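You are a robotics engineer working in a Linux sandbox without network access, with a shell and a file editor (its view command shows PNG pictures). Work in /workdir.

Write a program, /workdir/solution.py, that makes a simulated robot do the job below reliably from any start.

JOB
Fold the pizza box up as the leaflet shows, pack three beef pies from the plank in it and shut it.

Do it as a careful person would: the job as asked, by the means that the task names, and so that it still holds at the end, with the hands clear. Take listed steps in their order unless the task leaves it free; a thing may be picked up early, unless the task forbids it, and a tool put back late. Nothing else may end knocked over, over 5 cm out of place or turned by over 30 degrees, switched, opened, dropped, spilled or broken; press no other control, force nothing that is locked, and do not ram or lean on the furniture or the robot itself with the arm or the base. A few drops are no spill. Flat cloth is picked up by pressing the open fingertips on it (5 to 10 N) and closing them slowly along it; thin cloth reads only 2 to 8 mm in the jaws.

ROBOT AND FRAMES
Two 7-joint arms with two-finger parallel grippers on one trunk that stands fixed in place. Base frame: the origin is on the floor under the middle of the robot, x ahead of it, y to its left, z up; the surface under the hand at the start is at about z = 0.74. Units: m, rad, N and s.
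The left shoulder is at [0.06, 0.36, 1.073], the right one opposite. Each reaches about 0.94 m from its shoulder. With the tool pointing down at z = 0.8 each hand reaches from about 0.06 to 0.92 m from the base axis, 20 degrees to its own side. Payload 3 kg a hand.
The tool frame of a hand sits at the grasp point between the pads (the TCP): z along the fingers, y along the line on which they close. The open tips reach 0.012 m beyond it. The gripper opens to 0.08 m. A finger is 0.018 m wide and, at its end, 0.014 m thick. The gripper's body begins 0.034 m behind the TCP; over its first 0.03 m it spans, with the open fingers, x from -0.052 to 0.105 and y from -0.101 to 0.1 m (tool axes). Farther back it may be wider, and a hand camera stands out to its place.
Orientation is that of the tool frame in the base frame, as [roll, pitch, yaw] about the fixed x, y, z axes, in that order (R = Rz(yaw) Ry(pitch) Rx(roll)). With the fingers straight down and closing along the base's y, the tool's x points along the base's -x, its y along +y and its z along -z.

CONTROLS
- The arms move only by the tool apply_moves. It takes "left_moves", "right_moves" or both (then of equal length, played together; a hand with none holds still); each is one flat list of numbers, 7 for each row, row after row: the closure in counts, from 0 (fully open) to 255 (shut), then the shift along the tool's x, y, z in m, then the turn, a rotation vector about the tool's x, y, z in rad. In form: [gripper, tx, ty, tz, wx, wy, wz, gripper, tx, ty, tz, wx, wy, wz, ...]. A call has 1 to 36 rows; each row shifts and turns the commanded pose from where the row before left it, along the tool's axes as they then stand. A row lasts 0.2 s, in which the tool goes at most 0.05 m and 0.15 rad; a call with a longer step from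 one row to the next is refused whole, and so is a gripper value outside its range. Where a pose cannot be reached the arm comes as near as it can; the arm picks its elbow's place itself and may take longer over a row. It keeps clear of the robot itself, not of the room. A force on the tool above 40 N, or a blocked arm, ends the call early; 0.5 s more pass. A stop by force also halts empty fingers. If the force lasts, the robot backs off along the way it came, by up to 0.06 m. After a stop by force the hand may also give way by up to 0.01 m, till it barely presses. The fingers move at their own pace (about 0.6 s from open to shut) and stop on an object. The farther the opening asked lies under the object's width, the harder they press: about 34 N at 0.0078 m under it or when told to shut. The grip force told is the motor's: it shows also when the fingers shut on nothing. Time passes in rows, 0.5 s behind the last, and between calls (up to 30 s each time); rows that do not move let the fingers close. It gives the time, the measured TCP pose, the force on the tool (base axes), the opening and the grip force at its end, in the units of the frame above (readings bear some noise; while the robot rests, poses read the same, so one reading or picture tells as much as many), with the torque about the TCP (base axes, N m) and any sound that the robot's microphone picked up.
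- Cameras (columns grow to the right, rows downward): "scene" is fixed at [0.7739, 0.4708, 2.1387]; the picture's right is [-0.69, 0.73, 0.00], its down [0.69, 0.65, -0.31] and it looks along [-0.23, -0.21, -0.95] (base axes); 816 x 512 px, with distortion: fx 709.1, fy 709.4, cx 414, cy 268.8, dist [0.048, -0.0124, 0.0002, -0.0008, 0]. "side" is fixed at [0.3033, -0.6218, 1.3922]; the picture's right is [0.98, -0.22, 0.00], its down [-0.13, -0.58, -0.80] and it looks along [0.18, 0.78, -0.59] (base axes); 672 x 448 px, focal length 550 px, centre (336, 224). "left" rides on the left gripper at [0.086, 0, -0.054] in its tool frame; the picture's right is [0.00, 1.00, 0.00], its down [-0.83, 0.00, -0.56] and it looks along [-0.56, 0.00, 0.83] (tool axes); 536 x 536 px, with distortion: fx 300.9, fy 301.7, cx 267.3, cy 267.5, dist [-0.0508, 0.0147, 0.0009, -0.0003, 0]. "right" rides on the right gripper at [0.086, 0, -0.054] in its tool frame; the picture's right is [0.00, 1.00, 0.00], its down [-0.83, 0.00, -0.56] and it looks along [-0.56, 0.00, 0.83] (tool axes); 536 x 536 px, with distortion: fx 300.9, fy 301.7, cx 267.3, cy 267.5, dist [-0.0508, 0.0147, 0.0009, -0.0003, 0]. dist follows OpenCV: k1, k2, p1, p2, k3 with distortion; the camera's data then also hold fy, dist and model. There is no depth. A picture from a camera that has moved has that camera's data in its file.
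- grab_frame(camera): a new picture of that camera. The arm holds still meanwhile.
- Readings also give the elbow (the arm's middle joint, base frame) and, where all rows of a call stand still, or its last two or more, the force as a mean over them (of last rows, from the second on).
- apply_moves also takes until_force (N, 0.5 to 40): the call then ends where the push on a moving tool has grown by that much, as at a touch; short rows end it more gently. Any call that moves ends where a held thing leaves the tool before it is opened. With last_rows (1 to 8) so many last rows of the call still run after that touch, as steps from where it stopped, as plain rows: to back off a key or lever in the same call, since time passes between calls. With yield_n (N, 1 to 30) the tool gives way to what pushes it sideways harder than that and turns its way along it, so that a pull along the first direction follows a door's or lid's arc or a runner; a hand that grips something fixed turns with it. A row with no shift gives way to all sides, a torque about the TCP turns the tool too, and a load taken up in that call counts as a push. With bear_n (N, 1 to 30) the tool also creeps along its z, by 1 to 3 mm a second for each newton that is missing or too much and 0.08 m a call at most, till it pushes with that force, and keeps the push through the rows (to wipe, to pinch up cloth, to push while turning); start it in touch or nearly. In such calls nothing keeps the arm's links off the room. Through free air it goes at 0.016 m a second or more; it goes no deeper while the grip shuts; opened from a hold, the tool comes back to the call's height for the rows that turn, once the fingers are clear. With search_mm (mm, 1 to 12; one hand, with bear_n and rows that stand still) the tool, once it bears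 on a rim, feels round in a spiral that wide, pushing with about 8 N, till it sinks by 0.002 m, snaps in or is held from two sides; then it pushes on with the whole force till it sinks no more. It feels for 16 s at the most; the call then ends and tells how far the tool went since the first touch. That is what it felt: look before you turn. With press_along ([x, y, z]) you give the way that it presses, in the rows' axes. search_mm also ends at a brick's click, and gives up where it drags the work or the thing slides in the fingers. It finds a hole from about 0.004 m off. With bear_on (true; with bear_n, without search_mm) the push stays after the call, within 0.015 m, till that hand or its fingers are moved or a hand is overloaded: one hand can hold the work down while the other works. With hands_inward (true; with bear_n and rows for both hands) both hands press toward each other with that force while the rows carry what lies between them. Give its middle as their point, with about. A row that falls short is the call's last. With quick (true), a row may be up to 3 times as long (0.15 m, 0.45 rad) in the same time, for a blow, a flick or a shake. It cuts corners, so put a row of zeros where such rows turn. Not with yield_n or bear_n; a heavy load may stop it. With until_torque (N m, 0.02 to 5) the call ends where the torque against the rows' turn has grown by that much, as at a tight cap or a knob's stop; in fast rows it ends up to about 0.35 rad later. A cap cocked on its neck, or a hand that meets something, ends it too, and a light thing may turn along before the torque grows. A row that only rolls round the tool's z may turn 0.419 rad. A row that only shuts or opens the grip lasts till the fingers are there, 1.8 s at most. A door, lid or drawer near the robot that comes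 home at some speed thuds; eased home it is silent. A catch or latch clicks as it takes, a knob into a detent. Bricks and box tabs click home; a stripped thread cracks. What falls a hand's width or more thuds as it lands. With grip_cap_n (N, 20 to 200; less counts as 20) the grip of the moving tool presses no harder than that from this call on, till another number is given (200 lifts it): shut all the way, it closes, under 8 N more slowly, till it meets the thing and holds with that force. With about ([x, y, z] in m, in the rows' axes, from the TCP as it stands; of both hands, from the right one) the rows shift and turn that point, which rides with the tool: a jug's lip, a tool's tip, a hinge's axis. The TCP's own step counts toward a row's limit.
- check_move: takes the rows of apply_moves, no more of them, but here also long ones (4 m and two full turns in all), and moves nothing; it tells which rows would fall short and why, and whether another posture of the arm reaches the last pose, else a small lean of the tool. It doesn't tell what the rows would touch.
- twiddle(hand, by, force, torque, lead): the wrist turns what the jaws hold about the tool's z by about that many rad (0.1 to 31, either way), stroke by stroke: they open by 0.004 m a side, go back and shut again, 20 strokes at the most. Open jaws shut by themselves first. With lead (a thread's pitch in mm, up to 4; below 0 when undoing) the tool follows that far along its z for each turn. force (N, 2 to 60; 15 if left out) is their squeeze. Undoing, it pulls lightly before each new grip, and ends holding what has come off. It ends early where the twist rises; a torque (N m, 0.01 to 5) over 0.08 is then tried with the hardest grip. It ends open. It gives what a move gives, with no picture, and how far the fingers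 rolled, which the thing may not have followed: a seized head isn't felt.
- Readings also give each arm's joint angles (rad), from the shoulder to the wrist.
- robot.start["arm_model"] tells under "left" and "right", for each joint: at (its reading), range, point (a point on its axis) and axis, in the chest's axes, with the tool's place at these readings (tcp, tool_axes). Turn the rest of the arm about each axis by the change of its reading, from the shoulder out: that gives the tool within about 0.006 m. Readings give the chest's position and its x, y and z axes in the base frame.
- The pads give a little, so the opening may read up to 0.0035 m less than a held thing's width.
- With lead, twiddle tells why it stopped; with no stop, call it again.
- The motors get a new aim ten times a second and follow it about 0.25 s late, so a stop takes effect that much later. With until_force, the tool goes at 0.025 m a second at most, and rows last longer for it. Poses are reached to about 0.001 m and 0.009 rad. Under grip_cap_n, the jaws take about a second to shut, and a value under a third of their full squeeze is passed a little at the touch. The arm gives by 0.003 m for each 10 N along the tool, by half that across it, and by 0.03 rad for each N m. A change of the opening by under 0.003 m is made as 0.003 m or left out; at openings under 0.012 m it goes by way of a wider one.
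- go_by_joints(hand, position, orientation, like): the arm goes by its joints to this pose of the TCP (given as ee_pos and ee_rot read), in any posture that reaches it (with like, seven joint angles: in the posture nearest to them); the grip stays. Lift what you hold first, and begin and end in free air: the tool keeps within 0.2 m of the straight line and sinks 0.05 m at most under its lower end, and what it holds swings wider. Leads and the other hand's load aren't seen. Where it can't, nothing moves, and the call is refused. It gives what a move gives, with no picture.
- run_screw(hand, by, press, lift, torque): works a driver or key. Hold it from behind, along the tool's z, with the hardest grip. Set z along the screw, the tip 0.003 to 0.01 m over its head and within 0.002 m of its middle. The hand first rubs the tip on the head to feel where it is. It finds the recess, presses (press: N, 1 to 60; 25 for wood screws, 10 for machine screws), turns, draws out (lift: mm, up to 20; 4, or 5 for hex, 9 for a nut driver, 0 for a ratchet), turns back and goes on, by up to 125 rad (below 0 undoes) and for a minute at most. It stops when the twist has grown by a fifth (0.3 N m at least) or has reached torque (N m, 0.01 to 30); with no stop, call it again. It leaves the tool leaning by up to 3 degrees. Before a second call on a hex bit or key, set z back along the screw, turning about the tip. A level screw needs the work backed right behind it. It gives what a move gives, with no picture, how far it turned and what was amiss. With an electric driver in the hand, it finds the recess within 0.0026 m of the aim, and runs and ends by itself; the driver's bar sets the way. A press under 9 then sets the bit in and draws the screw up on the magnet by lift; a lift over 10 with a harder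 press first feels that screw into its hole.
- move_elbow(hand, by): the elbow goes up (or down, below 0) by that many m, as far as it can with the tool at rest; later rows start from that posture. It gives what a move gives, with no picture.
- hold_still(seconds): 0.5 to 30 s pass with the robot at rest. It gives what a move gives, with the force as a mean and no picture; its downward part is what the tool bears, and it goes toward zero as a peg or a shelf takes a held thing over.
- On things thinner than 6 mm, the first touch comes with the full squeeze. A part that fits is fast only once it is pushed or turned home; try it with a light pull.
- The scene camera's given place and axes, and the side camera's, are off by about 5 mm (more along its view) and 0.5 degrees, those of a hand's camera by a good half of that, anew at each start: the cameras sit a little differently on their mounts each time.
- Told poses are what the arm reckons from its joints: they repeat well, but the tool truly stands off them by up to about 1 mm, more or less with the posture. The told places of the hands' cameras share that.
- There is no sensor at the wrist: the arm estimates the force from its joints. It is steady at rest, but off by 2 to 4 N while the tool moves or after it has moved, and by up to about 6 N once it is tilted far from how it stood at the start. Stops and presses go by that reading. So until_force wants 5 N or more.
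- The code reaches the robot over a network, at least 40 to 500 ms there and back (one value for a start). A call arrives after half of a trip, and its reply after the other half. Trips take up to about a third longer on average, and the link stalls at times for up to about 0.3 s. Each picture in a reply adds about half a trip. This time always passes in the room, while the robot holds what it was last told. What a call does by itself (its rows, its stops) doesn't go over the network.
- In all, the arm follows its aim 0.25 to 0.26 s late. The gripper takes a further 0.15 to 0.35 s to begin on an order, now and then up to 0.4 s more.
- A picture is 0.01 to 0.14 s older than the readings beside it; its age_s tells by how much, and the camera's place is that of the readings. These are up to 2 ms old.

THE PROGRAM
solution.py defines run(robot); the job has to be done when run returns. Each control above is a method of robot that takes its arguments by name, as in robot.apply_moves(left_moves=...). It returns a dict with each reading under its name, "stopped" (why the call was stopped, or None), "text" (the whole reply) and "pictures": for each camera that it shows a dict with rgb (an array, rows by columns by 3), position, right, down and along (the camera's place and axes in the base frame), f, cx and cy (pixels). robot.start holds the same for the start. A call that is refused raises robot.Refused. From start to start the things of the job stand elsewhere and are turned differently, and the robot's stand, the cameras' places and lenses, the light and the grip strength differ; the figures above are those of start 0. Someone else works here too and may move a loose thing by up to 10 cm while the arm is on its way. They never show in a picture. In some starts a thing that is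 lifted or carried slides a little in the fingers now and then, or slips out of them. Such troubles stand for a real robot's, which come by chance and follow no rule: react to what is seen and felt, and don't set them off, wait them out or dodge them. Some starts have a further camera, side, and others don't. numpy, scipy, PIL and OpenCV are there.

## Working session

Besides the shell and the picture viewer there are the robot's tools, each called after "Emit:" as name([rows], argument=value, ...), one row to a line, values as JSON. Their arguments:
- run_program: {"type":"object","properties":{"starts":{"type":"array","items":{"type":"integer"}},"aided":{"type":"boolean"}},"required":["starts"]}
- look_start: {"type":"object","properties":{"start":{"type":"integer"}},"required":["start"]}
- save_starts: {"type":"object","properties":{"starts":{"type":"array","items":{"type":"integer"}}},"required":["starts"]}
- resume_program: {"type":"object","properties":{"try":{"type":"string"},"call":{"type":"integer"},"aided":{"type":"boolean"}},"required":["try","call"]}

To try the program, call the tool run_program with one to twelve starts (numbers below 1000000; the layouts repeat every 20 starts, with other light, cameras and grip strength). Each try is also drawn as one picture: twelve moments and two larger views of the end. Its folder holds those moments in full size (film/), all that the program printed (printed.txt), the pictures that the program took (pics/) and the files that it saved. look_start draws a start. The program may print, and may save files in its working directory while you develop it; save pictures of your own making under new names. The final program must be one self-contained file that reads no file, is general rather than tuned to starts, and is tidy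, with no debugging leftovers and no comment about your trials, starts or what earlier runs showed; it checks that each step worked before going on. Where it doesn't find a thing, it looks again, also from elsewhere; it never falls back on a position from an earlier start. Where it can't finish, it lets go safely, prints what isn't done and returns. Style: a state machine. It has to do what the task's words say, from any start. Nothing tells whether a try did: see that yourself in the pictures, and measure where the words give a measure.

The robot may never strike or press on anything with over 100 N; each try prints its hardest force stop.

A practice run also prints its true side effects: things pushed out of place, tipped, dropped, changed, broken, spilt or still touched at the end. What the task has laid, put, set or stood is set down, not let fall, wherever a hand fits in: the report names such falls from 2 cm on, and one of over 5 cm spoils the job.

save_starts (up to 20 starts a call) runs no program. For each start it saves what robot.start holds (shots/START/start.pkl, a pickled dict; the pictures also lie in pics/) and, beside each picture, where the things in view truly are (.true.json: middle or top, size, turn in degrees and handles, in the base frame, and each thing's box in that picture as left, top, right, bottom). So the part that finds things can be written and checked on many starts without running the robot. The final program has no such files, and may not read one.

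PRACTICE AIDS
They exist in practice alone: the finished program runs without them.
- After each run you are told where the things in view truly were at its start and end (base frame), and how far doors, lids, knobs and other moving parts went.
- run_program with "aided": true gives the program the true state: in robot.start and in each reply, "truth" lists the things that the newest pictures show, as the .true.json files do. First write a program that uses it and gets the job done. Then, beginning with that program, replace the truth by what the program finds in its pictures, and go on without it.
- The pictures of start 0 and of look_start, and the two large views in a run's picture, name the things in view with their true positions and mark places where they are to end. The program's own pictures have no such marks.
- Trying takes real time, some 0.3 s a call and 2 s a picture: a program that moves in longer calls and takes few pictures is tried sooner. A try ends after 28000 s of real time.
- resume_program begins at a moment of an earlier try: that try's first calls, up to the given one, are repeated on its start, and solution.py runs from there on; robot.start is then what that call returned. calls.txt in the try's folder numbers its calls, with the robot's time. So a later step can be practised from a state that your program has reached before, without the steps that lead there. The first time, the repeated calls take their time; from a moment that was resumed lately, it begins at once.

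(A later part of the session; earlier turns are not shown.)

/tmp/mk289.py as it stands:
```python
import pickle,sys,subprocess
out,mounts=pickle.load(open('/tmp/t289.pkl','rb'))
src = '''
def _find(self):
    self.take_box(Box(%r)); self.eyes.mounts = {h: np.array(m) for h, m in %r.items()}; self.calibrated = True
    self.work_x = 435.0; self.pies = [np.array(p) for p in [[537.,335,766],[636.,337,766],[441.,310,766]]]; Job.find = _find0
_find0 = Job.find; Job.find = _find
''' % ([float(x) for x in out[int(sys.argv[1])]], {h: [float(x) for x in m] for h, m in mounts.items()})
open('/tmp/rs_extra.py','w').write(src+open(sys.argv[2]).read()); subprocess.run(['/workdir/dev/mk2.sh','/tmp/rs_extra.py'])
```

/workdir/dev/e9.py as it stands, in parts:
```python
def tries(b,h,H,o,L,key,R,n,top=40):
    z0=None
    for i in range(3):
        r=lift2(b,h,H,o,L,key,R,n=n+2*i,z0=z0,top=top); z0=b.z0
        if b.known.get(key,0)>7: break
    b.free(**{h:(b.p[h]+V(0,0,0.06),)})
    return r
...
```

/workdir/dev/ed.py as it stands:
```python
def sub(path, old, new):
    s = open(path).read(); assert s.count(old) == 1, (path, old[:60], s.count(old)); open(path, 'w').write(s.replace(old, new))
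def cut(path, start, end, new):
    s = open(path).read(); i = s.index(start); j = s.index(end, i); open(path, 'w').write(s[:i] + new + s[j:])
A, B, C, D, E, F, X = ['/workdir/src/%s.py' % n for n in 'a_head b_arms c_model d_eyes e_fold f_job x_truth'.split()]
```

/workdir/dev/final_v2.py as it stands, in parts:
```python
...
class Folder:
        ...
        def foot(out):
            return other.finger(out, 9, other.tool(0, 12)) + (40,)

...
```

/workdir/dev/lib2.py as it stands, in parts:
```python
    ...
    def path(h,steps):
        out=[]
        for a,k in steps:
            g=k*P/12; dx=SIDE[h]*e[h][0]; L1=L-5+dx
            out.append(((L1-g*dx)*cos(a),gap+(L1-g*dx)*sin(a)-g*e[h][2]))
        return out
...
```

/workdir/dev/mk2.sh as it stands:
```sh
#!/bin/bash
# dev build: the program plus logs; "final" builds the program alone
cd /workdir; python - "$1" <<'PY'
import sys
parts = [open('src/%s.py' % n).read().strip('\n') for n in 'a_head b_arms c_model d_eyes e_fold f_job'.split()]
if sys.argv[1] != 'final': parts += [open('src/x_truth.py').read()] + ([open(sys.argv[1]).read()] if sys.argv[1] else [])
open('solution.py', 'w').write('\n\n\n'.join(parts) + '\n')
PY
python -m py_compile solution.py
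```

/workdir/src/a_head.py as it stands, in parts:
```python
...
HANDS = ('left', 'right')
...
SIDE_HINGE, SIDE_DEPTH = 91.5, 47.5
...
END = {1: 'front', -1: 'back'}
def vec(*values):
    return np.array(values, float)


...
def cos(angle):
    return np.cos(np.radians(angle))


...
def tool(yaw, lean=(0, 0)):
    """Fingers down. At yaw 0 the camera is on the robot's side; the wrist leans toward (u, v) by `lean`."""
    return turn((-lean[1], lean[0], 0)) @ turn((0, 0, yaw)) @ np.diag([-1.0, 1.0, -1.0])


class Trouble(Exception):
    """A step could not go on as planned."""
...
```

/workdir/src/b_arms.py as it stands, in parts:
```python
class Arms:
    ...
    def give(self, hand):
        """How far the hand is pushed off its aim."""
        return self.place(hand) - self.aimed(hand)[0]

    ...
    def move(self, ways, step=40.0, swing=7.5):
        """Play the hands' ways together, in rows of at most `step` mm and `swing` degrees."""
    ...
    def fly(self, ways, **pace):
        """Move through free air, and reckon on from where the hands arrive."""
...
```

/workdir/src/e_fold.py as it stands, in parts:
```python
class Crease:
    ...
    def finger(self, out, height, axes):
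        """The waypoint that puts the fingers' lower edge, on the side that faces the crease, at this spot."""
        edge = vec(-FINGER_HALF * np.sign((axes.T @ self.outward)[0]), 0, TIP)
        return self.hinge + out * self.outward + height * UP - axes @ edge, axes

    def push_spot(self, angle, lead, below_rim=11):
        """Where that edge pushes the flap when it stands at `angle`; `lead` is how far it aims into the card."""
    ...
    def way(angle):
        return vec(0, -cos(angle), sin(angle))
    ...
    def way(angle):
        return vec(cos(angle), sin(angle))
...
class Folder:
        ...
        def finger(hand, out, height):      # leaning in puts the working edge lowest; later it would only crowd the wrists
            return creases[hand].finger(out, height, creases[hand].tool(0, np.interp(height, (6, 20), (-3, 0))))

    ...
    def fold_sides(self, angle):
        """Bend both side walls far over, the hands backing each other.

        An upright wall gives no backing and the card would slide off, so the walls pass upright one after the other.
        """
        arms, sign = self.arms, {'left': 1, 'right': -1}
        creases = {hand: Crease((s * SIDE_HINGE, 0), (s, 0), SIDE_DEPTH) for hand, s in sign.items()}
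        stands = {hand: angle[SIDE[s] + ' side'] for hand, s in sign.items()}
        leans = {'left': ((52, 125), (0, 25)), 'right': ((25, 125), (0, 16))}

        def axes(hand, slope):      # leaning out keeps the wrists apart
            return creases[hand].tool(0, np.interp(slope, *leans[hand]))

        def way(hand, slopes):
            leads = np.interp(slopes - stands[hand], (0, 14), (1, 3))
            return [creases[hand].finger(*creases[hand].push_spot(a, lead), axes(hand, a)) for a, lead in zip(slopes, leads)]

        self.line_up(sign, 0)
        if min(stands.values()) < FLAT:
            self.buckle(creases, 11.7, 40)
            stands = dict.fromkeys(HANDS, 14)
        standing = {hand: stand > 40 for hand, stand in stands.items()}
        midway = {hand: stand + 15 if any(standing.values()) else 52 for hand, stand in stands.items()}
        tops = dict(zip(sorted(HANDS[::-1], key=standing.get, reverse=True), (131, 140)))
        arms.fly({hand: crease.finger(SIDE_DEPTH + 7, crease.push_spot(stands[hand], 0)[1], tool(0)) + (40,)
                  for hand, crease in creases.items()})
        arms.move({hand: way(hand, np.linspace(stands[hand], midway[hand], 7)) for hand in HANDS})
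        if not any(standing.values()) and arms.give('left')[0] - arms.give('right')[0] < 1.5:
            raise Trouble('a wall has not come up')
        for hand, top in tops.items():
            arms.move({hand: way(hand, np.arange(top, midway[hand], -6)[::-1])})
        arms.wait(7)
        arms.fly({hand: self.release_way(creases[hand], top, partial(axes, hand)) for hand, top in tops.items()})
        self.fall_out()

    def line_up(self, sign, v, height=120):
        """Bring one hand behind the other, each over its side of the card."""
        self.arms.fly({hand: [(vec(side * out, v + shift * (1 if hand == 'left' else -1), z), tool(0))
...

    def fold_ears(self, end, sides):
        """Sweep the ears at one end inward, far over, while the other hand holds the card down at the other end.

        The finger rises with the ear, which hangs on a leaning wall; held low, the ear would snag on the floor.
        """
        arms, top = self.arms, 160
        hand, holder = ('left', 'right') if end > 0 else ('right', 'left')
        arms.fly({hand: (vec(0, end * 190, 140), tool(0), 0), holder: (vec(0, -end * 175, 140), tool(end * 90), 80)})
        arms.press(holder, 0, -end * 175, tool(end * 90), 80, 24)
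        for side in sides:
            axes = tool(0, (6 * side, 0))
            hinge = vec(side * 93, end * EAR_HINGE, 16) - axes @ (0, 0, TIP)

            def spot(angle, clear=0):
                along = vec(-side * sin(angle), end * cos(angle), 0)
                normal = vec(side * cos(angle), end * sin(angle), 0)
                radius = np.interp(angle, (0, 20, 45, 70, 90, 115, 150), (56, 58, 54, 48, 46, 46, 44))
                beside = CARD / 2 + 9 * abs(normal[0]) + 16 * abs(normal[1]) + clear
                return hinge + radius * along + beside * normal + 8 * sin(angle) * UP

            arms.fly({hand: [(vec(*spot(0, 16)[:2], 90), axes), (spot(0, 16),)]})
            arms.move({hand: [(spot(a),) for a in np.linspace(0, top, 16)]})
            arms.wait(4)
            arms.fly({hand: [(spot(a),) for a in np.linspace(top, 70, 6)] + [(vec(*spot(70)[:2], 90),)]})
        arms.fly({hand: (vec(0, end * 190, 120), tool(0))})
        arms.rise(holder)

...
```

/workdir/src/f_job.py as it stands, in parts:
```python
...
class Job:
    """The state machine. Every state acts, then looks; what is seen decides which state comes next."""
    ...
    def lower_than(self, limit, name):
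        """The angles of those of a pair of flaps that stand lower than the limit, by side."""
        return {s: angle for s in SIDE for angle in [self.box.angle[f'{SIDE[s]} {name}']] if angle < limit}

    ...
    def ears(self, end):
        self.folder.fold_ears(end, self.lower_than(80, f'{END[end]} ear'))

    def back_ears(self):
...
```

Emit:
resume_program(try="158_start289", call=36, aided=true)

```text
start 289: the program ran to its end; ended at 121 s after 34 calls; force stops 0; side effects: none; picture: runs/159_start289/film.png
truly, at the start (base frame, m): pizza box middle [0.415, -0.005, 0.741], turned -172.0 degrees; beef pie middle [0.537, 0.335, 0.766], turned 138.0 degrees; pizza box inside top [0.416, -0.006, 0.743], turned -172.0 degrees; beef pie middle [0.636, 0.337, 0.766], turned 178.0 degrees; beef pie middle [0.441, 0.31, 0.766], turned 98.0 degrees; pizza box left side middle [0.53, 0.011, 0.741], turned to 0.0 degrees (shut 90.0, open 0.0); box leaflet middle [0.859, 0.061, 0.873], turned -106.0 degrees; pizza box left back ear middle [0.546, -0.108, 0.741], turned to 0.0 degrees (shut 90.0, open 0.0); pizza box left front ear middle [0.513, 0.133, 0.741], turned to -0.0 degrees (shut 90.0, open 0.0); pizza box back wall middle [0.432, -0.124, 0.741], turned to -0.0 degrees (shut 90.0, open 0.0); pizza box left lid wing middle [0.553, -0.227, 0.741], turned to 0.0 degrees (shut 90.0, open 0.0); pizza box inner wall middle [0.391, 0.169, 0.741], turned to 0.0 degrees (shut 90.0, open 0.0); plank middle [0.538, 0.329, 0.746], turned -82.0 degrees; pizza box wall top middle [0.395, 0.142, 0.741], turned to -0.0 degrees (shut 90.0, open 0.0); pizza box front wall middle [0.399, 0.115, 0.741], turned to -0.0 degrees (shut 90.0,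 open 0.0); pizza box right front ear middle [0.284, 0.101, 0.741], turned to -0.0 degrees (shut 90.0, open 0.0)
truly, at the end (base frame, m): pizza box middle [0.432, -0.017, 0.742], turned 180.0 degrees; beef pie middle [0.537, 0.335, 0.766], turned 138.0 degrees; pizza box inside top [0.432, -0.019, 0.743], turned 180.0 degrees; beef pie middle [0.636, 0.337, 0.766], turned 178.0 degrees; beef pie middle [0.441, 0.31, 0.766], turned 98.0 degrees; pizza box lid middle [0.432, -0.253, 0.741], turned to 0.0 degrees (shut 90.0, open 0.0); pizza box left front ear middle [0.529, 0.105, 0.765], turned to -1.2 degrees (shut 90.0, open 0.0); pizza box front wall middle [0.432, 0.104, 0.742], turned to 0.0 degrees (shut 90.0, open 0.0); pizza box right front ear middle [0.337, 0.105, 0.765], turned to -1.1 degrees (shut 90.0, open 0.0); pizza box left side middle [0.528, -0.017, 0.765], turned to 80.0 degrees (shut 90.0, open 0.0); pizza box right side middle [0.337, -0.017, 0.765], turned to 81.5 degrees (shut 90.0, open 0.0); pizza box wall top middle [0.432, 0.131, 0.742], turned to -0.0 degrees (shut 90.0, open 0.0); pizza box back wall middle [0.432, -0.138, 0.742], turned to -0.0 degrees (shut 90.0, open 0.0); pizza box left back ear middle [0.528, -0.137, 0.765], turned to -1.2 degrees (shut 90.0, open 0.0); pizza box left lid wing middle [0.538, -0.257, 0.742], turned to 0.0 degrees (shut 90.0, open 0.0); pizza box right back ear middle [0.337, -0.137, 0.765], turned to -1.0 degrees (shut 90.0, open 0.0)
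truly, parts that move: pizza box left side turns from 90 (shut) to 0 (open) degrees: 0 at the start, 0 to 136.1 on the way, 80 at the end; pizza box left back ear turns from 90 (shut) to 0 (open) degrees: 0 at the start, -2.5 to 0 on the way, -1.2 at the end; pizza box left front ear turns from 90 (shut) to 0 (open) degrees: -0 at the start, -2.4 to 0.2 on the way, -1.2 at the end; pizza box back wall turns from 90 (shut) to 0 (open) degrees: -0 at the start, -0.6 to 0.2 on the way, -0 at the end; pizza box left lid wing turns from 90 (shut) to 0 (open) degrees: 0 at the start, 0 to 0 on the way, 0 at the end; pizza box inner wall turns from 90 (shut) to 0 (open) degrees: 0 at the start, 0 to 0 on the way, -0 at the end; pizza box wall top turns from 90 (shut) to 0 (open) degrees: -0 at the start, -0 to -0 on the way, -0 at the end; pizza box front wall turns from 90 (shut) to 0 (open) degrees: -0 at the start, -0 to 0.1 on the way, 0 at the end
```

```bash
cd /workdir; cat runs/159_start289/trace.txt | cut -c1-200; for r in runs/15[268]_start*; do echo -n "$r "; grep -c hold_still $r/calls.txt; done | tr '\n' ' '
```

```text
64 _move/view l[69 20 200] e[-0.8 -0.3 -0.4] F[-0 -1 -1] w79.9 g0 r[69 -279 200] e[-1 0.6 -0.4] F[-2 1 0] w79.5 g0 elb 13 -8 y249 q3 0.3 -0.1 
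68 _move/view l[0 70 201] e[0.2 -0.4 0.5] F[0 -1 -2] w79.9 g0 r[ 0 -220 200] e[0.1 0 0 ] F[1 0 1] w79.5 g0 elb 17 -2 y290 q3 0.2 -0.0 
73 _move/line_up l[150 21 119] e[0.3 0.7 -1 ] F[-0 -1 -0] w79.9 g0 r[-148 -19 119] e[1.8 1.2 -0.6] F[-1 2 1] w79.5 g0 elb 16 -0 y242 q3 0.1 0.3 
74 _move/feel_table l[152 -1 16] e[0 -1 0.3] F[1 -1 -0] w40.0 g0 r[-152 0 16] e[0.7 0.1 0.1] F[-1 1 0] w39.6 g0 elb 13 -36 y206 q3 0.1 0.2 
77 _move/feel_table l[152 0 13] e[-0.2 0.3 2.7] F[-3 1 5] w40.0 g1 r[-153 0 13] e[-0.2 0.1 2.7] F[1 1 8] w39.6 g0 elb 12 -34 y206 q3 0.1 0.2 
79 _move/buckle l[147 1 17] e[4.6 1.5 1.8] F[14 -2 -2] w40.0 g0 r[-147 -0 16] e[-4.9 -0.3 -1 ] F[-13 1 -0] w39.6 g1 elb 11 -38 y207 q3 0.1 0.2 
82 _move/buckle l[156 0 25] e[-0.1 0.1 0.3] F[-1 0 2] w40.0 g0 r[-156 0 25] e[-0.1 0.2 0.4] F[-0 0 2] w39.6 g0 elb 16 -30 y211 q3 0.1 0.2 nS=13 fS=14
83 _move/fold_sides l[155 -0 16] e[-0.4 -0.2 -0 ] F[-0 1 2] w40.0 g0 r[-155 -0 16] e[-0.4 -0.3 1 ] F[-0 0 1] w39.6 g0 elb 20 -22 y212 q3 0.1 0.1 
85 _move/fold_sides l[144 1 27] e[3.3 1 1.6] F[11 0 -2] w40.0 g0 r[-144 -0 24] e[-2.9 -0.2 -1.4] F[-7 2 -2] w39.6 g0 elb 19 -20 y214 q3 0.1 0.1 fS=27 nS=23
        card [436.2 -17.8] -0.0
86 _move/fold_sides l[136 1 40] e[4.2 1 3 ] F[11 -0 2] w40.0 g0 r[-135 -0 35] e[-3.1 -0.3 -0.7] F[-11 1 1] w39.6 g1 elb 19 -9 y217 q3 0.1 0.0 fS=46 nS=40
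        card [437.8 -17.8] 0.0
87 _move/fold_sides l[133 1 43] e[4.6 1.3 3.3] F[12 -1 3] w40.0 g0 r[-132 0 39] e[-3.1 0.2 0.1] F[-11 2 2] w39.6 g0 elb 19 -5 y218 q3 0.1 -0.0 fS=53 nS=46
        card [437.8 -17.3] 0.1
88 _move/fold_sides r[-123 0 44] e[-2.6 0.3 0.2] F[-9 2 4] w39.6 g0 elb 19 4 y218 q3 0.1 -0.1 nS=60
  88 _move/fold_sides l[132 1 43] e[4.5 1.3 3.4] F[11 -1 4] w40.0 g0 elb 19 4 y218 q3 0.1 -0.1 
        card [437.8 -17.3] 0.1
90 _move/fold_sides r[-109 -0 48] e[-2.2 -0.2 -0.3] F[-8 1 1] w39.6 g0 elb 19 15 y218 q3 0.1 -0.2 nS=81
  90 _move/fold_sides l[131 1 42] e[3.4 1.2 2.3] F[9 -0 2] w40.0 g0 elb 19 15 y218 q3 0.1 -0.2 
        card [435.8 -17.6] 0.1
91 _move/fold_sides r[-96 -0 46] e[-1.5 -0.1 -0.5] F[-6 -0 4] w39.6 g0 elb 19 29 y217 q3 0.1 -0.3 nS=106 fS=50
  91 _move/fold_sides l[130 1 41] e[2.5 0.9 1.5] F[7 1 2] w40.0 g0 elb 19 29 y217 q3 0.1 -0.3 
        card [433.7 -17.8] -0.1
93 _move/fold_sides r[-86 0 42] e[-1.9 0.1 0.1] F[-6 0 2] w39.6 g0 elb 19 50 y217 q3 0.1 -0.5 nS=124
  93 _move/fold_sides l[130 1 41] e[2.1 1 1.2] F[6 1 1] w40.0 g0 elb 19 50 y217 q3 0.1 -0.5 
        card [433.2 -17.3] -0.2
94 _move/fold_sides r[-80 0 38] e[-1.9 0.4 0.5] F[-8 2 4] w39.6 g0 elb 19 59 y217 q3 0.1 -0.5 nS=136
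  94 _move/fold_sides l[130 1 40] e[2 1.1 0.9] F[6 2 2] w40.0 g0 elb 19 59 y217 q3 0.1 -0.5 
        card [432.7 -17.3] -0.2
95 _move/fold_sides l[120 1 46] e[2.5 1 1.4] F[7 1 0] w40.0 g0 elb 27 59 y223 q3 0.1 -0.5 fS=63 nBe=-2 nFe=-2
  95 _move/fold_sides r[-80 0 37] e[-1.9 0.3 0.2] F[-7 1 5] w39.6 g0 elb 27 59 y223 q3 0.1 -0.5 
        card [432.4 -17.1] -0.1
96 _move/fold_sides l[107 1 49] e[2 0.8 1 ] F[7 -1 0] w40.0 g0 elb 39 59 y229 q3 0.2 -0.5 nS=137 fS=80
  96 _move/fold_sides r[-80 0 37] e[-1.7 0.2 0.2] F[-9 0 4] w39.6 g0 elb 39 59 y229 q3 0.2 -0.5 
        card [432.5 -17.3] -0.2
98 _move/fold_sides l[95 1 46] e[1.9 1 1.1] F[5 1 -2] w40.0 g0 elb 48 60 y231 q3 0.2 -0.5 fS=100 nBe=-4 nFe=-4
  98 _move/fold_sides r[-80 -0 37] e[-1.5 -0 0.3] F[-7 1 4] w39.6 g0 elb 48 60 y231 q3 0.2 -0.5 
        card [432.6 -17.2] -0.2
99 _move/fold_sides l[86 1 41] e[2.2 0.5 2.4] F[5 -2 3] w40.0 g0 elb 57 59 y232 q3 0.2 -0.5 fS=118
  99 _move/fold_sides r[-80 -0 37] e[-1.4 -0.1 0.3] F[-8 1 4] w39.6 g0 elb 57 59 y232 q3 0.2 -0.5 
        card [432.6 -17.2] -0.2
100 _move/fold_sides l[78 0 35] e[2.1 0.3 3.7] F[4 -1 7] w40.0 g0 elb 60 59 y232 q3 0.3 -0.5 fS=135
  100 _move/fold_sides r[-80 -0 37] e[-1.4 -0.1 0.3] F[-7 2 4] w39.6 g0 elb 60 59 y232 q3 0.3 -0.5 
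        card [432.6 -17.2] -0.2
110 _move/fold_sides r[-139 -0 39] e[-0.6 -0.2 -1.1] F[0 -1 0] w39.6 g0 l[132 1 44] e[0.1 1.4 -0.1] F[-1 -1 2] w40.0 g0 elb 26 0 y222 q3 0.1 -0.1 nS=82 fS=80 nBe=-1 nFe=-1
113 _move/fall_out l[76 131 140] e[0.1 -0.7 0.3] F[2 -1 -1] w40.0 g0 r[-76 -131 141] e[0.1 -0.4 0.7] F[-1 2 -0] w39.6 g0 elb 8 3 y296 q3 0.1 0.0 
116 _move/view l[70 21 200] e[0.1 1.4 0.1] F[1 -2 -2] w79.9 g0 r[69 -280 200] e[-1.3 -0.2 -0.1] F[-2 2 1] w79.5 g0 elb 16 -8 y253 q3 0.3 -0.2 
120 _move/view l[0 69 200] e[0 -1 0.3] F[-1 -1 -3] w79.9 g0 r[ 0 -219 200] e[0.1 0.6 0.1] F[1 1 0] w79.5 g0 elb 19 -3 y291 q3 0.3 -0.1 
runs/152_start248 14 runs/152_start249 14 runs/152_start252 14 runs/152_start254 14 runs/152_start256 15 runs/152_start257 18 runs/152_start258 14 runs/152_start259 14 runs/152_start270 15 runs/152_start271 8 runs/152_start273 14 runs/152_start275 15 runs/156_start280 14 runs/156_start281 18 runs/156_start282 14 runs/156_start283 15 runs/156_start284 14 runs/156_start285 0 runs/156_start286 18 runs/156_start287 14 runs/156_start290 26 runs/156_start291 18 runs/156_start295 14 runs/156_start311 17 runs/158_start285 20 runs/158_start288 20 runs/158_start289 3 runs/158_start292 15 runs/158_start293 18 runs/158_start294 14 runs/158_start296 14 runs/158_start297 14 runs/158_start298 15 runs/158_start299 14 runs/158_start310 17 runs/158_start331 16 
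```

```bash
cd /workdir; python - <<'PY'
import glob,re
tot=0
for r in sorted(glob.glob('runs/1[3-5]*_start*')):
    try: L=[l.split() for l in open(r+'/calls.txt')]
    except: continue
    if len(L)<100 or int(r[5:8]) not in (134,137,147,152,156,158): continue
    t=[float(l[1]) for l in L]; n=[round(t[i]) for i in range(1,len(L)) if L[i][3]=='hold_still' and 7<t[i]-t[i-1]<8.6 and t[i]<330 and 'hold_still' not in [x[3] for x in L[max(0,i-6):i]]]
    ears=[t[i] for i in range(1,len(L)) if L[i][3]=='hold_still' and 4<t[i]-t[i-1]<5.6]
    n=[x for x in n if not ears or x<ears[0]]
    tot+=1
    if len(n)!=1 or 'side' in open(r+'/printed.txt').read(): print(r,n,open(r+'/printed.txt').read().strip().split('\n')[-1][:60])
print(tot)
PY
```

```text
runs/137_start213 [90, 135] Not finished: folding the front ears did not succeed, and th
runs/137_start231 [146] Not finished: folding the side walls did not succeed, and th
runs/147_start250 [] Not finished: folding the side walls did not succeed, and th
runs/147_start251 [] Not finished: folding the side walls did not succeed, and th
runs/158_start288 [155] The box is folded, packed and shut.
runs/158_start289 [93, 136, 178] Not finished: folding the side walls did not succeed, and th
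69
```

```bash
cd /workdir; grep -n "^def \|^FLAT\|^def sin\|^def cos" src/a_head.py; python - <<'PY'
import sys; sys.path.insert(0,'dev')
from ed import *
sub(E, '''        An upright wall gives no backing and the card would slide off, so the walls pass upright one after the other.
        """''', '''        An upright wall gives way at its rim and the card would slide off, so the walls pass upright one after the
        other. A wall that stands already is only backed, at its foot.
        """''')
sub(E, '''        standing = {hand: stand > 40 for hand, stand in stands.items()}
        midway = {hand: stand + 15 if any(standing.values()) else 52 for hand, stand in stands.items()}
        tops = dict(zip(sorted(HANDS[::-1], key=standing.get, reverse=True), (131, 140)))
        arms.fly({hand: crease.finger(SIDE_DEPTH + 7, crease.push_spot(stands[hand], 0)[1], tool(0)) + (40,)
                  for hand, crease in creases.items()})
        arms.move({hand: way(hand, np.linspace(stands[hand], midway[hand], 7)) for hand in HANDS})
        if not any(standing.values()) and arms.give('left')[0] - arms.give('right')[0] < 1.5:
            raise Trouble('a wall has not come up')
''', '''        arms.fly({hand: crease.finger(SIDE_DEPTH + 7, crease.push_spot(stands[hand], 0)[1], tool(0)) + (40,)
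                  for hand, crease in creases.items()})
        low, high = sorted(HANDS, key=stands.get)
        if stands[high] > 58:
            midway, tops = stands, {low: 135}
            arms.move({low: way(low, np.array([stands[low]])),
                       high: [creases[high].finger(out, 8, axes(high, 125)) for out in (40, 0)]}, step=6)
        else:
            midway, tops = {hand: max(52, stand + 15) for hand, stand in stands.items()}, {'right': 131, 'left': 140}
            arms.move({hand: way(hand, np.linspace(stands[hand], midway[hand], 7)) for hand in HANDS})
            if stands[high] < 40 and arms.give('left')[0] - arms.give('right')[0] < 1.5:
                raise Trouble('a wall has not come up')
''')
PY
echo "" > /tmp/e8.py; python /tmp/mk289.py 4 /tmp/e8.py
```

```text
30:FLAT = 10.0             # a flap that stands lower gives a finger nothing to get under
36:def vec(*values):
40:def sin(angle):
44:def cos(angle):
48:def turn(rotation_vector):
53:def tool(yaw, lean=(0, 0)):
```

Emit:
resume_program(try="158_start289", call=60, aided=true)

```text
start 289: the program ran to its end; ended at 325 s after 108 calls; force stops 5, the hardest at 53 N; side effects: none; picture: runs/160_start289/film.png
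truly, at the start (base frame, m): pizza box middle [0.415, -0.005, 0.741], turned -172.0 degrees; beef pie middle [0.537, 0.335, 0.766], turned 138.0 degrees; pizza box inside top [0.416, -0.006, 0.743], turned -172.0 degrees; beef pie middle [0.636, 0.337, 0.766], turned 178.0 degrees; beef pie middle [0.441, 0.31, 0.766], turned 98.0 degrees; pizza box left side middle [0.53, 0.011, 0.741], turned to 0.0 degrees (shut 90.0, open 0.0); box leaflet middle [0.859, 0.061, 0.873], turned -106.0 degrees; pizza box left back ear middle [0.546, -0.108, 0.741], turned to 0.0 degrees (shut 90.0, open 0.0); pizza box left front ear middle [0.513, 0.133, 0.741], turned to -0.0 degrees (shut 90.0, open 0.0); pizza box back wall middle [0.432, -0.124, 0.741], turned to -0.0 degrees (shut 90.0, open 0.0); pizza box left lid wing middle [0.553, -0.227, 0.741], turned to 0.0 degrees (shut 90.0, open 0.0); pizza box inner wall middle [0.391, 0.169, 0.741], turned to 0.0 degrees (shut 90.0, open 0.0); plank middle [0.538, 0.329, 0.746], turned -82.0 degrees; pizza box wall top middle [0.395, 0.142, 0.741], turned to -0.0 degrees (shut 90.0, open 0.0); pizza box front wall middle [0.399, 0.115, 0.741], turned to -0.0 degrees (shut 90.0, open 0.0); pizza box right front ear middle [0.284, 0.101, 0.741], turned to -0.0 degrees (shut 90.0, open 0.0)
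truly, at the end (base frame, m): pizza box middle [0.516, -0.012, 0.741], turned 175.0 degrees; beef pie middle [0.537, 0.335, 0.766], turned 138.0 degrees; pizza box inside top [0.516, -0.013, 0.743], turned 175.0 degrees; beef pie middle [0.636, 0.337, 0.766], turned 178.0 degrees; beef pie middle [0.441, 0.31, 0.766], turned 98.0 degrees; pizza box left front ear middle [0.631, 0.1, 0.763], turned to -17.6 degrees (shut 90.0, open 0.0); pizza box back wall middle [0.506, -0.132, 0.741], turned to 0.0 degrees (shut 90.0, open 0.0); pizza box left back ear middle [0.579, -0.109, 0.771], turned to 92.7 degrees (shut 90.0, open 0.0); pizza box right back ear middle [0.435, -0.098, 0.773], turned to 90.7 degrees (shut 90.0, open 0.0); pizza box lid middle [0.496, -0.247, 0.741], turned to -0.0 degrees (shut 90.0, open 0.0); pizza box wall top middle [0.528, 0.136, 0.742], turned to -0.3 degrees (shut 90.0, open 0.0); pizza box inner wall middle [0.53, 0.163, 0.742], turned to 0.5 degrees (shut 90.0, open 0.0); pizza box front wall middle [0.526, 0.109, 0.742], turned to 0.4 degrees (shut 90.0, open 0.0); pizza box left lid wing middle [0.601, -0.259, 0.742], turned to 1.3 degrees (shut 90.0, open 0.0); pizza box right lid wing middle [0.391, -0.241, 0.742], turned to 0.2 degrees (shut 90.0, open 0.0); pizza box left side middle [0.613, -0.02, 0.765], turned to 75.4 degrees (shut 90.0, open 0.0)
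truly, parts that move: pizza box left side turns from 90 (shut) to 0 (open) degrees: 0 at the start, 0 to 159.1 on the way, 75.4 at the end; pizza box left back ear turns from 90 (shut) to 0 (open) degrees: 0 at the start, -66.8 to 160.7 on the way, 92.7 at the end; pizza box left front ear turns from 90 (shut) to 0 (open) degrees: -0 at the start, -66.3 to 0.1 on the way, -17.6 at the end; pizza box back wall turns from 90 (shut) to 0 (open) degrees: -0 at the start, -1 to 1.7 on the way, 0 at the end; pizza box left lid wing turns from 90 (shut) to 0 (open) degrees: 0 at the start, 0 to 1.4 on the way, 1.3 at the end; pizza box inner wall turns from 90 (shut) to 0 (open) degrees: 0 at the start, 0 to 3.9 on the way, 0.5 at the end; pizza box wall top turns from 90 (shut) to 0 (open) degrees: -0 at the start, -0.5 to 2.2 on the way, -0.3 at the end; pizza box front wall turns from 90 (shut) to 0 (open) degrees: -0 at the start, -6.2 to 1.6 on the way, 0.4 at the end
While folding the back ears: stopped in row 3 (right hand): the force on the tool passed its limit at 41 N (the readings are from after the stop); the commanded pose is now the measured one
While folding the back ears: stopped in row 7 (left hand): the force on the tool passed its limit at 40 N (the readings are from after the stop); the commanded pose is now the measured one
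While folding the front ears: stopped in row 2 (left hand): the force on the tool passed its limit at 45 N (the readings are from after the stop); the commanded pose is now the measured one
While folding the front ears: stopped in row 2 (left hand): the force on the tool passed its limit at 53 N (the readings are from after the stop); the commanded pose is now the measured one
While folding the front ears: stopped in row 2 (left hand): the force on the tool passed its limit at 46 N (the readings are from after the stop); the commanded pose is now the measured one
```

```bash
cd /workdir; cat runs/160_start289/log.txt | cut -c1-220; grep -v view runs/160_start289/trace.txt | cut -c1-190 | head -75
```

```text
find          t=122 box 509 -17 -2.0 fS=93 fW=4 fFe=6 fBe=7 nS=38 !TRUE [ 1.  -0.4 -0.3] fFe=-31 fBe=-32
sides         t=155 box 509 -17 -2.1 nS=78 !TRUE [ 1.  -0.6 -0.2] fFe=-31 fBe=-31
STOP 168 fold_ears/ears r[111 -155 26] e[0 0 0] F[-1 1 1] w0.0 g0 elb 31 1 y298 q3 0.1 -0.0 inner=0 fBe=-32 front=-0 fS=81
    stopped in row 3 (right hand): the force on the tool passed its limit at 41 N (the readings are from after the
  TROUBLE stopped in row 3 (right hand): the force on the tool passed its limit at 41 N (t
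back_ears     t=180 box 507 -13 -2.1 fS=81 fBe=-5 !TRUE [ 1.1 -0.3 -0.2] fFe=-31 fBe=-32
STOP 193 fold_ears/ears r[65 -151 26] e[0 0 0] F[-1 2 1] w0.0 g33 elb 30 2 y299 q3 0.1 -0.0 inner=0 top=-0 front=0 fBe=-10
    stopped in row 7 (left hand): the force on the tool passed its limit at 40 N (the readings are from after the 
  TROUBLE stopped in row 7 (left hand): the force on the tool passed its limit at 40 N (th
back_ears     t=206 box 510 -1 -0.7 fS=93 fBe=-10 !TRUE [ 1.2 -0.7 -0.3] fFe=-30
back_ears     t=252 box 511 -1 -0.7 fS=86 fFe=11 fBe=90 nS=73 nBe=92 !TRUE [ 1.3 -0.3 -0.3] fFe=-30
STOP 266 fold_ears/ears l[129 150 48] e[0 0 0] F[-0 2 7] w9.6 g0 elb 10 -12 y280 q3 0.0 0.1 fFe=-24
    stopped in row 2 (left hand): the force on the tool passed its limit at 45 N (the readings are from after the 
  TROUBLE stopped in row 2 (left hand): the force on the tool passed its limit at 45 N (th
front_ears    t=280 box 512 -6 -2.2 fS=78 fFe=20 !TRUE [ 1.2 -0.3 -0.2] fFe=-24
STOP 293 fold_ears/ears l[127 150 49] e[0 0 0] F[0 3 10] w9.6 g0 elb 17 -12 y283 q3 0.1 0.1 fFe=-21 fS=71
    stopped in row 2 (left hand): the force on the tool passed its limit at 53 N (the readings are from after the 
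  TROUBLE stopped in row 2 (left hand): the force on the tool passed its limit at 53 N (th
front_ears    t=307 box 514 -9 -3.8 fFe=-21
STOP 320 fold_ears/ears l[128 149 48] e[0 0 0] F[1 3 6] w0.0 g0 elb 21 -11 y283 q3 0.1 0.1 fFe=-18 fS=68
    stopped in row 2 (left hand): the force on the tool passed its limit at 46 N (the readings are from after the 
  TROUBLE stopped in row 2 (left hand): the force on the tool passed its limit at 46 N (th
126 line_up/fold_sides l[150 20 119] e[0.4 0.2 -0.9] F[-1 2 0] w79.9 g0 r[-150 -19 119] e[0.5 0.7 -1.4] F[1 -0 1] w79.5 g0 elb 15 -10 y233 q3 0.1 0.2 
128 fold_sides/sides l[154 0 52] e[-0.5 0.2 1.5] F[1 -1 1] w40.0 g0 r[-154 -0 33] e[0.7 -0.2 0.5] F[-0 1 0] w39.6 g0 elb 16 -18 y215 q3 0.1 0.1 
131 fold_sides/sides r[-140 0 32] e[-1.4 0.2 -0.1] F[-3 0 2] w39.6 g0 l[106 1 15] e[0.9 0.7 -0.4] F[3 -1 -1] w40.0 g0 elb 43 -10 y218 q3 0.2 0.0 
135 fold_sides/sides r[-79 0 36] e[-2 0.3 0.3] F[-7 1 2] w39.6 g0 elb 42 47 y218 q3 0.2 -0.4 nS=132 fS=119
145 fold_sides/sides r[-136 -0 41] e[-0.4 -0.1 -0.7] F[-1 1 1] w39.6 g0 elb 43 2 y218 q3 0.2 -0.0 fS=92 nS=78
148 fall_out/fold_sides l[76 131 140] e[-0.3 0.8 -0.5] F[-1 -1 -0] w40.0 g0 r[-76 -130 141] e[-0.1 0.1 0.8] F[-1 2 2] w39.6 g0 elb 10 -0 y287 q3 0.1 0.0 
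160 fold_ears/ears r[ 0 -190 140] e[0.4 0.2 0.1] F[-1 -1 1] w0.0 g33 l[-0 176 140] e[-0.4 0.8 0.4] F[-1 -1 -1] w79.9 g0 elb 18 2 y321 q3 0.3 -0.1 
162 press/fold_ears l[0 175 18] e[0.4 0.1 -0.2] F[1 -1 1] w79.9 g0 elb 34 2 y300 q3 0.2 -0.1 
164 press/fold_ears l[1 175 15] e[1 0.1 6.1] F[-5 1 15] w79.9 g0 elb 31 2 y297 q3 0.1 -0.1 
165 press/fold_ears l[1 175 15] e[1 0.1 9.6] F[-9 3 24] w79.9 g0 elb 31 2 y297 q3 0.1 -0.1 
166 fold_ears/ears r[125 -151 41] e[4.7 -1.5 12.9] F[-1 -4 28] w0.0 g33 elb 31 1 y297 q3 0.1 -0.0 inner=2 fBe=-26 front=-3 fS=76
STOP 168 fold_ears/ears r[111 -155 26] e[0 0 0] F[-1 1 1] w0.0 g0 elb 31 1 y298 q3 0.1 -0.0 inner=0 fBe=-32 front=-0 fS=81
170 back_out/let_go l[2 176 27] e[1.9 1.3 9.1] F[1 -1 -1] w79.9 g0 r[125 -151 41] e[-0.2 -0.5 0.5] F[-1 1 1] w0.0 g0 elb 30 2 y300 q3 0.2 -0.0 
171 rise/let_go r[125 -150 150] e[0.1 0.8 0.3] F[1 1 0] w0.0 g0 elb 30 2 y300 q3 0.2 -0.0 
173 rise/let_go l[1 176 149] e[-1.1 0.1 -0.6] F[1 -1 -1] w79.9 g0 elb 15 2 y321 q3 0.3 -0.0 
185 fold_ears/ears r[ 0 -190 140] e[0.1 -0.4 -0.2] F[-1 0 1] w0.0 g32 l[-0 176 140] e[-0.1 1 -0.1] F[-2 -2 3] w79.9 g0 elb 15 1 y320 q3 0.3 -0.0 
187 press/fold_ears l[0 175 18] e[0.1 -0 -0.3] F[-2 -1 1] w79.9 g0 elb 30 1 y298 q3 0.1 -0.0 
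188 press/fold_ears l[0 175 15] e[0.4 -0 6.1] F[-6 2 17] w79.9 g0 elb 30 1 y298 q3 0.1 -0.0 
189 press/fold_ears l[0 175 15] e[0.4 -0 9.5] F[-8 4 25] w79.9 g1 elb 30 1 y298 q3 0.1 -0.0 
191 fold_ears/ears r[126 -148 42] e[5.6 1.2 13.9] F[1 -1 28] w0.0 g32 elb 30 4 y298 q3 0.1 -0.0 inner=4 top=2 front=-6 fS=71
STOP 193 fold_ears/ears r[65 -151 26] e[0 0 0] F[-1 2 1] w0.0 g33 elb 30 2 y299 q3 0.1 -0.0 inner=0 top=-0 front=0 fBe=-10
195 back_out/let_go l[2 178 27] e[2.3 3.3 9.8] F[-0 0 -3] w79.9 g0 r[80 -151 33] e[0.3 -0.8 1.3] F[-1 1 0] w0.0 g32 elb 31 3 y303 q3 0.2 -0.0 fS=92
197 rise/let_go r[80 -150 149] e[0.2 0.4 -0.7] F[1 1 0] w0.0 g33 elb 30 1 y303 q3 0.2 -0.0 
199 rise/let_go l[2 178 149] e[-0.6 -0.6 -0.5] F[-0 1 -1] w79.9 g0 elb 15 1 y323 q3 0.3 -0.0 
211 fold_ears/ears r[-0 -190 140] e[-0.3 -0.1 0.5] F[-1 1 1] w0.0 g30 l[1 176 141] e[0.5 1.2 0.9] F[-0 -2 -0] w79.9 g0 elb 13 3 y323 q3 0.2 -0.1 
212 press/fold_ears l[-0 176 18] e[-0.5 0.6 -0.2] F[1 -2 -0] w79.9 g0 elb 28 3 y302 q3 0.1 -0.1 
214 press/fold_ears l[0 176 15] e[0.2 0.5 5.9] F[-5 2 16] w79.9 g0 elb 28 3 y302 q3 0.1 -0.1 
215 press/fold_ears l[0 176 15] e[0.2 0.5 9.4] F[-8 3 24] w79.9 g0 elb 29 3 y302 q3 0.1 -0.1 
217 fold_ears/ears r[120 -149 27] e[-0.5 0.1 -1 ] F[0 -0 1] w0.0 g30 elb 29 6 y302 q3 0.1 -0.0 
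221 fold_ears/ears r[64 -58 31] e[-0.8 -0.7 0.5] F[-2 -0 0] w0.0 g29 elb 29 -1 y302 q3 0.1 -0.0 fBe=161 fS=86
228 fold_ears/ears r[56 -128 91] e[-0 -0.3 0.8] F[-0 0 -0] w0.0 g30 elb 29 2 y302 q3 0.1 -0.0 fBe=93
230 fold_ears/ears r[-121 -150 29] e[0.1 -0.5 0.9] F[-1 0 1] w0.0 g29 elb 29 12 y302 q3 0.1 -0.2 
234 fold_ears/ears r[-64 -58 30] e[0.5 -0.4 -0.8] F[-0 -1 0] w0.0 g29 elb 29 4 y302 q3 0.1 -0.1 nBe=156 nS=75
242 fold_ears/ears r[-55 -127 89] e[1.1 0.8 -0.7] F[-0 1 -0] w0.0 g30 elb 29 -1 y302 q3 0.1 -0.0 nBe=91 nS=72
243 fold_ears/ears r[-0 -190 120] e[-0.4 0.1 -0.5] F[0 1 2] w0.0 g29 elb 29 -1 y302 q3 0.1 0.0 
245 rise/fold_ears l[-0 175 110] e[-0.4 -0.3 0 ] F[2 -1 -3] w79.9 g0 elb 21 -1 y321 q3 0.3 0.0 
258 fold_ears/ears l[0 190 141] e[0 0.2 1 ] F[-0 -1 0] w0.0 g34 r[ 1 -175 139] e[0.5 -0.2 -0.8] F[0 0 2] w79.9 g0 elb 3 -8 y318 q3 0.1 0.1 
260 press/fold_ears r[ 0 -176 18] e[0.3 -1.3 -0.1] F[-0 1 2] w79.9 g0 elb 3 -17 y318 q3 0.1 0.1 
262 press/fold_ears r[ 0 -176 15] e[0.1 -1.3 6.4] F[-3 -3 17] w79.9 g0 elb 3 -12 y318 q3 0.1 0.1 
263 press/fold_ears r[ 0 -176 15] e[0.1 -1.3 9.4] F[-6 -4 24] w79.9 g0 elb 3 -12 y318 q3 0.1 0.1 
264 fold_ears/ears l[128 147 45] e[6.9 -1.9 17 ] F[1 -1 34] w0.0 g33 elb 9 -12 y277 q3 0.0 0.1 fFe=-28 fS=73
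STOP 266 fold_ears/ears l[129 150 48] e[0 0 0] F[-0 2 7] w9.6 g0 elb 10 -12 y280 q3 0.0 0.1 fFe=-24
268 back_out/let_go r[ 2 -177 26] e[1.2 -0.8 8.3] F[-1 2 -0] w79.9 g0 elb 9 -13 y278 q3 0.0 0.1 
269 rise/let_go l[126 147 147] e[-2.8 -3 -3.2] F[-1 -1 -2] w0.0 g0 elb 8 -13 y291 q3 0.1 0.1 
271 rise/let_go r[ 2 -177 150] e[0 -0.1 0.2] F[0 0 0] w79.9 g0 elb 8 -5 y291 q3 0.1 0.1 fS=77
286 fold_ears/ears l[-0 191 140] e[-0.1 0.9 0.5] F[-1 -1 0] w0.0 g31 r[-0 -176 139] e[-0.1 -0.7 -1 ] F[1 1 -1] w79.9 g0 elb 4 -7 y317 q3 0.1 0.1 
287 press/fold_ears r[-0 -175 18] e[-0.2 -0.2 0.5] F[-1 2 1] w79.9 g0 elb 3 -11 y316 q3 0.1 0.1 
289 press/fold_ears r[-0 -176 15] e[-0.1 -0.5 6.2] F[-5 -2 17] w79.9 g0 elb 4 -12 y317 q3 0.1 0.1 
290 press/fold_ears r[-0 -176 15] e[-0.1 -0.5 9.3] F[-7 -3 25] w79.9 g0 elb 4 -12 y317 q3 0.1 0.1 
292 fold_ears/ears l[128 147 45] e[7.5 -2.2 17.4] F[6 -1 29] w0.0 g31 elb 15 -12 y279 q3 0.1 0.1 fS=66
STOP 293 fold_ears/ears l[127 150 49] e[0 0 0] F[0 3 10] w9.6 g0 elb 17 -12 y283 q3 0.1 0.1 fFe=-21 fS=71
295 back_out/let_go r[ 1 -175 27] e[0.8 -0.1 9 ] F[-1 1 -0] w79.9 g0 elb 16 -12 y281 q3 0.1 0.1 
297 rise/let_go l[126 147 146] e[-1.4 -3.5 -4.2] F[0 0 -2] w0.0 g0 elb 13 -12 y293 q3 0.1 0.1 
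298 rise/let_go r[ 1 -175 151] e[0.1 0 0.6] F[-0 0 0] w79.9 g0 elb 13 -5 y293 q3 0.1 0.1 fS=76
312 fold_ears/ears l[0 191 140] e[0.1 0.8 0.5] F[-1 -0 0] w0.0 g34 r[ 1 -176 140] e[0.7 -0.9 -0.2] F[-2 0 2] w79.9 g0 elb 6 -5 y316 q3 0.1 0.1 
314 press/fold_ears r[-0 -174 18] e[-0.2 0.8 -0.5] F[-0 0 2] w79.9 g0 elb 6 -11 y316 q3 0.1 0.1 
316 press/fold_ears r[ 0 -175 15] e[0.1 0.3 6.4] F[-6 2 17] w79.9 g0 elb 6 -11 y316 q3 0.1 0.1 
317 press/fold_ears r[ 0 -175 15] e[0.2 0.3 9.3] F[-8 1 22] w79.9 g0 elb 6 -11 y316 q3 0.1 0.1 
319 fold_ears/ears l[129 147 45] e[7.9 -2.4 17.4] F[5 -2 31] w0.0 g33 elb 21 -12 y281 q3 0.1 0.1 fS=64
STOP 320 fold_ears/ears l[128 149 48] e[0 0 0] F[1 3 6] w0.0 g0 elb 21 -11 y283 q3 0.1 0.1 fFe=-18 fS=68
322 back_out/let_go r[ 0 -174 26] e[0.5 0.1 8.5] F[-0 -0 -0] w79.9 g0 elb 21 -11 y283 q3 0.1 0.1 
323 rise/let_go l[125 147 147] e[-2.6 -1.7 -3.4] F[-0 -0 -2] w0.0 g0 elb 18 -11 y294 q3 0.1 0.1 
325 rise/let_go r[ 1 -174 150] e[0.4 0 0 ] F[-0 0 -1] w79.9 g0 elb 18 -4 y294 q3 0.1 0.1 fS=75
```

```bash
cd /workdir; python - <<'PY'
import sys; sys.path.insert(0,'dev')
from ed import *
sub(E, "def fold_ears(self, end, sides):", "def fold_ears(self, end, sides, berth):")
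sub(E, '''        The finger rises with the ear, which hangs on a leaning wall; held low, the ear would snag on the floor.
''', '''        The finger comes down `berth` beside the ear and rises with it; held low, the ear would snag on the floor.
''')
sub(E, "arms.fly({hand: [(vec(*spot(0, 16)[:2], 90), axes), (spot(0, 16),)]})",
       "arms.fly({hand: [(vec(*spot(0, berth)[:2], 90), axes), (spot(0, berth),)]})")
sub(E, "arms.move({hand: [(spot(a),) for a in np.linspace(0, top, 16)]})",
       "arms.move({hand: [(spot(a),) for a in np.linspace(0, top, 16)]}, step=20)")
sub(F, '''        self.folder.fold_ears(end, self.lower_than(80, f'{END[end]} ear'))
''', '''        berth = 42 if self.tries['sides'] > 1 else 16       # a wall that has been bent too far has splayed ears
        self.folder.fold_ears(end, self.lower_than(80, f'{END[end]} ear'), berth)
''')
PY
cat > /tmp/e8.py <<'PY'
_init0 = Job.__init__
def _init(s, robot):
    _init0(s, robot); s.tries['sides'] = 1
Job.__init__ = _init
PY
python /tmp/mk289.py 4 /tmp/e8.py; python - <<'PY'
import numpy as np
sin=lambda a:np.sin(np.radians(a));cos=lambda a:np.cos(np.radians(a))
def spot(angle,clear=0):
    along=np.array([-sin(angle),cos(angle),0]);n=np.array([cos(angle),sin(angle),0])
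    r=np.interp(angle,(0,20,45,70,90,115,150),(56,58,54,48,46,46,44))
    return r*along+(1.4+9*abs(n[0])+16*abs(n[1])+clear)*n+np.array([0,0,8*sin(angle)])
P=np.array([spot(0,16)]+[spot(a) for a in np.linspace(0,160,16)]);print(np.linalg.norm(np.diff(P,axis=0),axis=1).round(1))
PY
```

```text
[16.   8.5  9.1  8.9  9.2  9.3  9.4  9.7 10.2  8.9  8.3  8.8  9.2  9.7
 10.1 10.7]
```

Emit:
resume_program(try="158_start289", call=60, aided=true)

```text
start 289: the program ran to its end; ended at 792 s after 314 calls; force stops 0; side effects: none; picture: runs/161_start289/film.png
truly, at the start (base frame, m): pizza box middle [0.415, -0.005, 0.741], turned -172.0 degrees; beef pie middle [0.537, 0.335, 0.766], turned 138.0 degrees; pizza box inside top [0.416, -0.006, 0.743], turned -172.0 degrees; beef pie middle [0.636, 0.337, 0.766], turned 178.0 degrees; beef pie middle [0.441, 0.31, 0.766], turned 98.0 degrees; pizza box left side middle [0.53, 0.011, 0.741], turned to 0.0 degrees (shut 90.0, open 0.0); box leaflet middle [0.859, 0.061, 0.873], turned -106.0 degrees; pizza box left back ear middle [0.546, -0.108, 0.741], turned to 0.0 degrees (shut 90.0, open 0.0); pizza box left front ear middle [0.513, 0.133, 0.741], turned to -0.0 degrees (shut 90.0, open 0.0); pizza box back wall middle [0.432, -0.124, 0.741], turned to -0.0 degrees (shut 90.0, open 0.0); pizza box left lid wing middle [0.553, -0.227, 0.741], turned to 0.0 degrees (shut 90.0, open 0.0); pizza box inner wall middle [0.391, 0.169, 0.741], turned to 0.0 degrees (shut 90.0, open 0.0); plank middle [0.538, 0.329, 0.746], turned -82.0 degrees; pizza box wall top middle [0.395, 0.142, 0.741], turned to -0.0 degrees (shut 90.0, open 0.0); pizza box front wall middle [0.399, 0.115, 0.741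], turned to -0.0 degrees (shut 90.0, open 0.0); pizza box right front ear middle [0.284, 0.101, 0.741], turned to -0.0 degrees (shut 90.0, open 0.0)
truly, at the end (base frame, m): pizza box middle [0.443, 0.015, 0.741], turned -176.0 degrees; pizza box inside top [0.443, 0.013, 0.743], turned -176.0 degrees; pizza box wall top middle [0.436, 0.108, 0.79], turned to 80.7 degrees (shut 90.0, open 0.0); pizza box lid middle [0.443, 0.01, 0.79], turned to 89.5 degrees (shut 90.0, open 0.0); pizza box lid flap middle [0.436, 0.098, 0.77], turned to 100.0 degrees (shut 90.0, open 0.0); pizza box inner wall middle [0.436, 0.104, 0.767], turned to 98.4 degrees (shut 90.0, open 0.0); pizza box front wall middle [0.435, 0.111, 0.766], turned to 89.5 degrees (shut 90.0, open 0.0); pizza box left lid wing middle [0.53, 0.02, 0.771], turned to 87.7 degrees (shut 90.0, open 0.0); pizza box right lid wing middle [0.355, 0.007, 0.771], turned to 87.8 degrees (shut 90.0, open 0.0); pizza box back wall middle [0.45, -0.082, 0.766], turned to 90.4 degrees (shut 90.0, open 0.0); pizza box left side middle [0.534, 0.021, 0.766], turned to 89.5 degrees (shut 90.0, open 0.0); pizza box right side middle [0.351, 0.008, 0.766], turned to 89.8 degrees (shut 90.0, open 0.0); pizza box right back ear middle [0.385, -0.083, 0.766], turned to 90.1 degrees (shut 90.0, open 0.0); plank middle [0.538, 0.329, 0.746], turned -82.0 degrees
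truly, parts that move: pizza box left side turns from 90 (shut) to 0 (open) degrees: 0 at the start, 0 to 98.9 on the way, 89.5 at the end; pizza box left back ear turns from 90 (shut) to 0 (open) degrees: 0 at the start, -31.5 to 162 on the way, 93.1 at the end; pizza box left front ear turns from 90 (shut) to 0 (open) degrees: -0 at the start, -31.2 to 163.2 on the way, 89.6 at the end; pizza box back wall turns from 90 (shut) to 0 (open) degrees: -0 at the start, -2.6 to 90.5 on the way, 90.4 at the end; pizza box left lid wing turns from 90 (shut) to 0 (open) degrees: 0 at the start, 0 to 92.6 on the way, 87.7 at the end; pizza box inner wall turns from 90 (shut) to 0 (open) degrees: 0 at the start, 0 to 109.9 on the way, 98.4 at the end; pizza box wall top turns from 90 (shut) to 0 (open) degrees: -0 at the start, -0.5 to 94.9 on the way, 80.7 at the end; pizza box front wall turns from 90 (shut) to 0 (open) degrees: -0 at the start, -0 to 90.7 on the way, 89.5 at the end
The box is folded, packed and shut.
```

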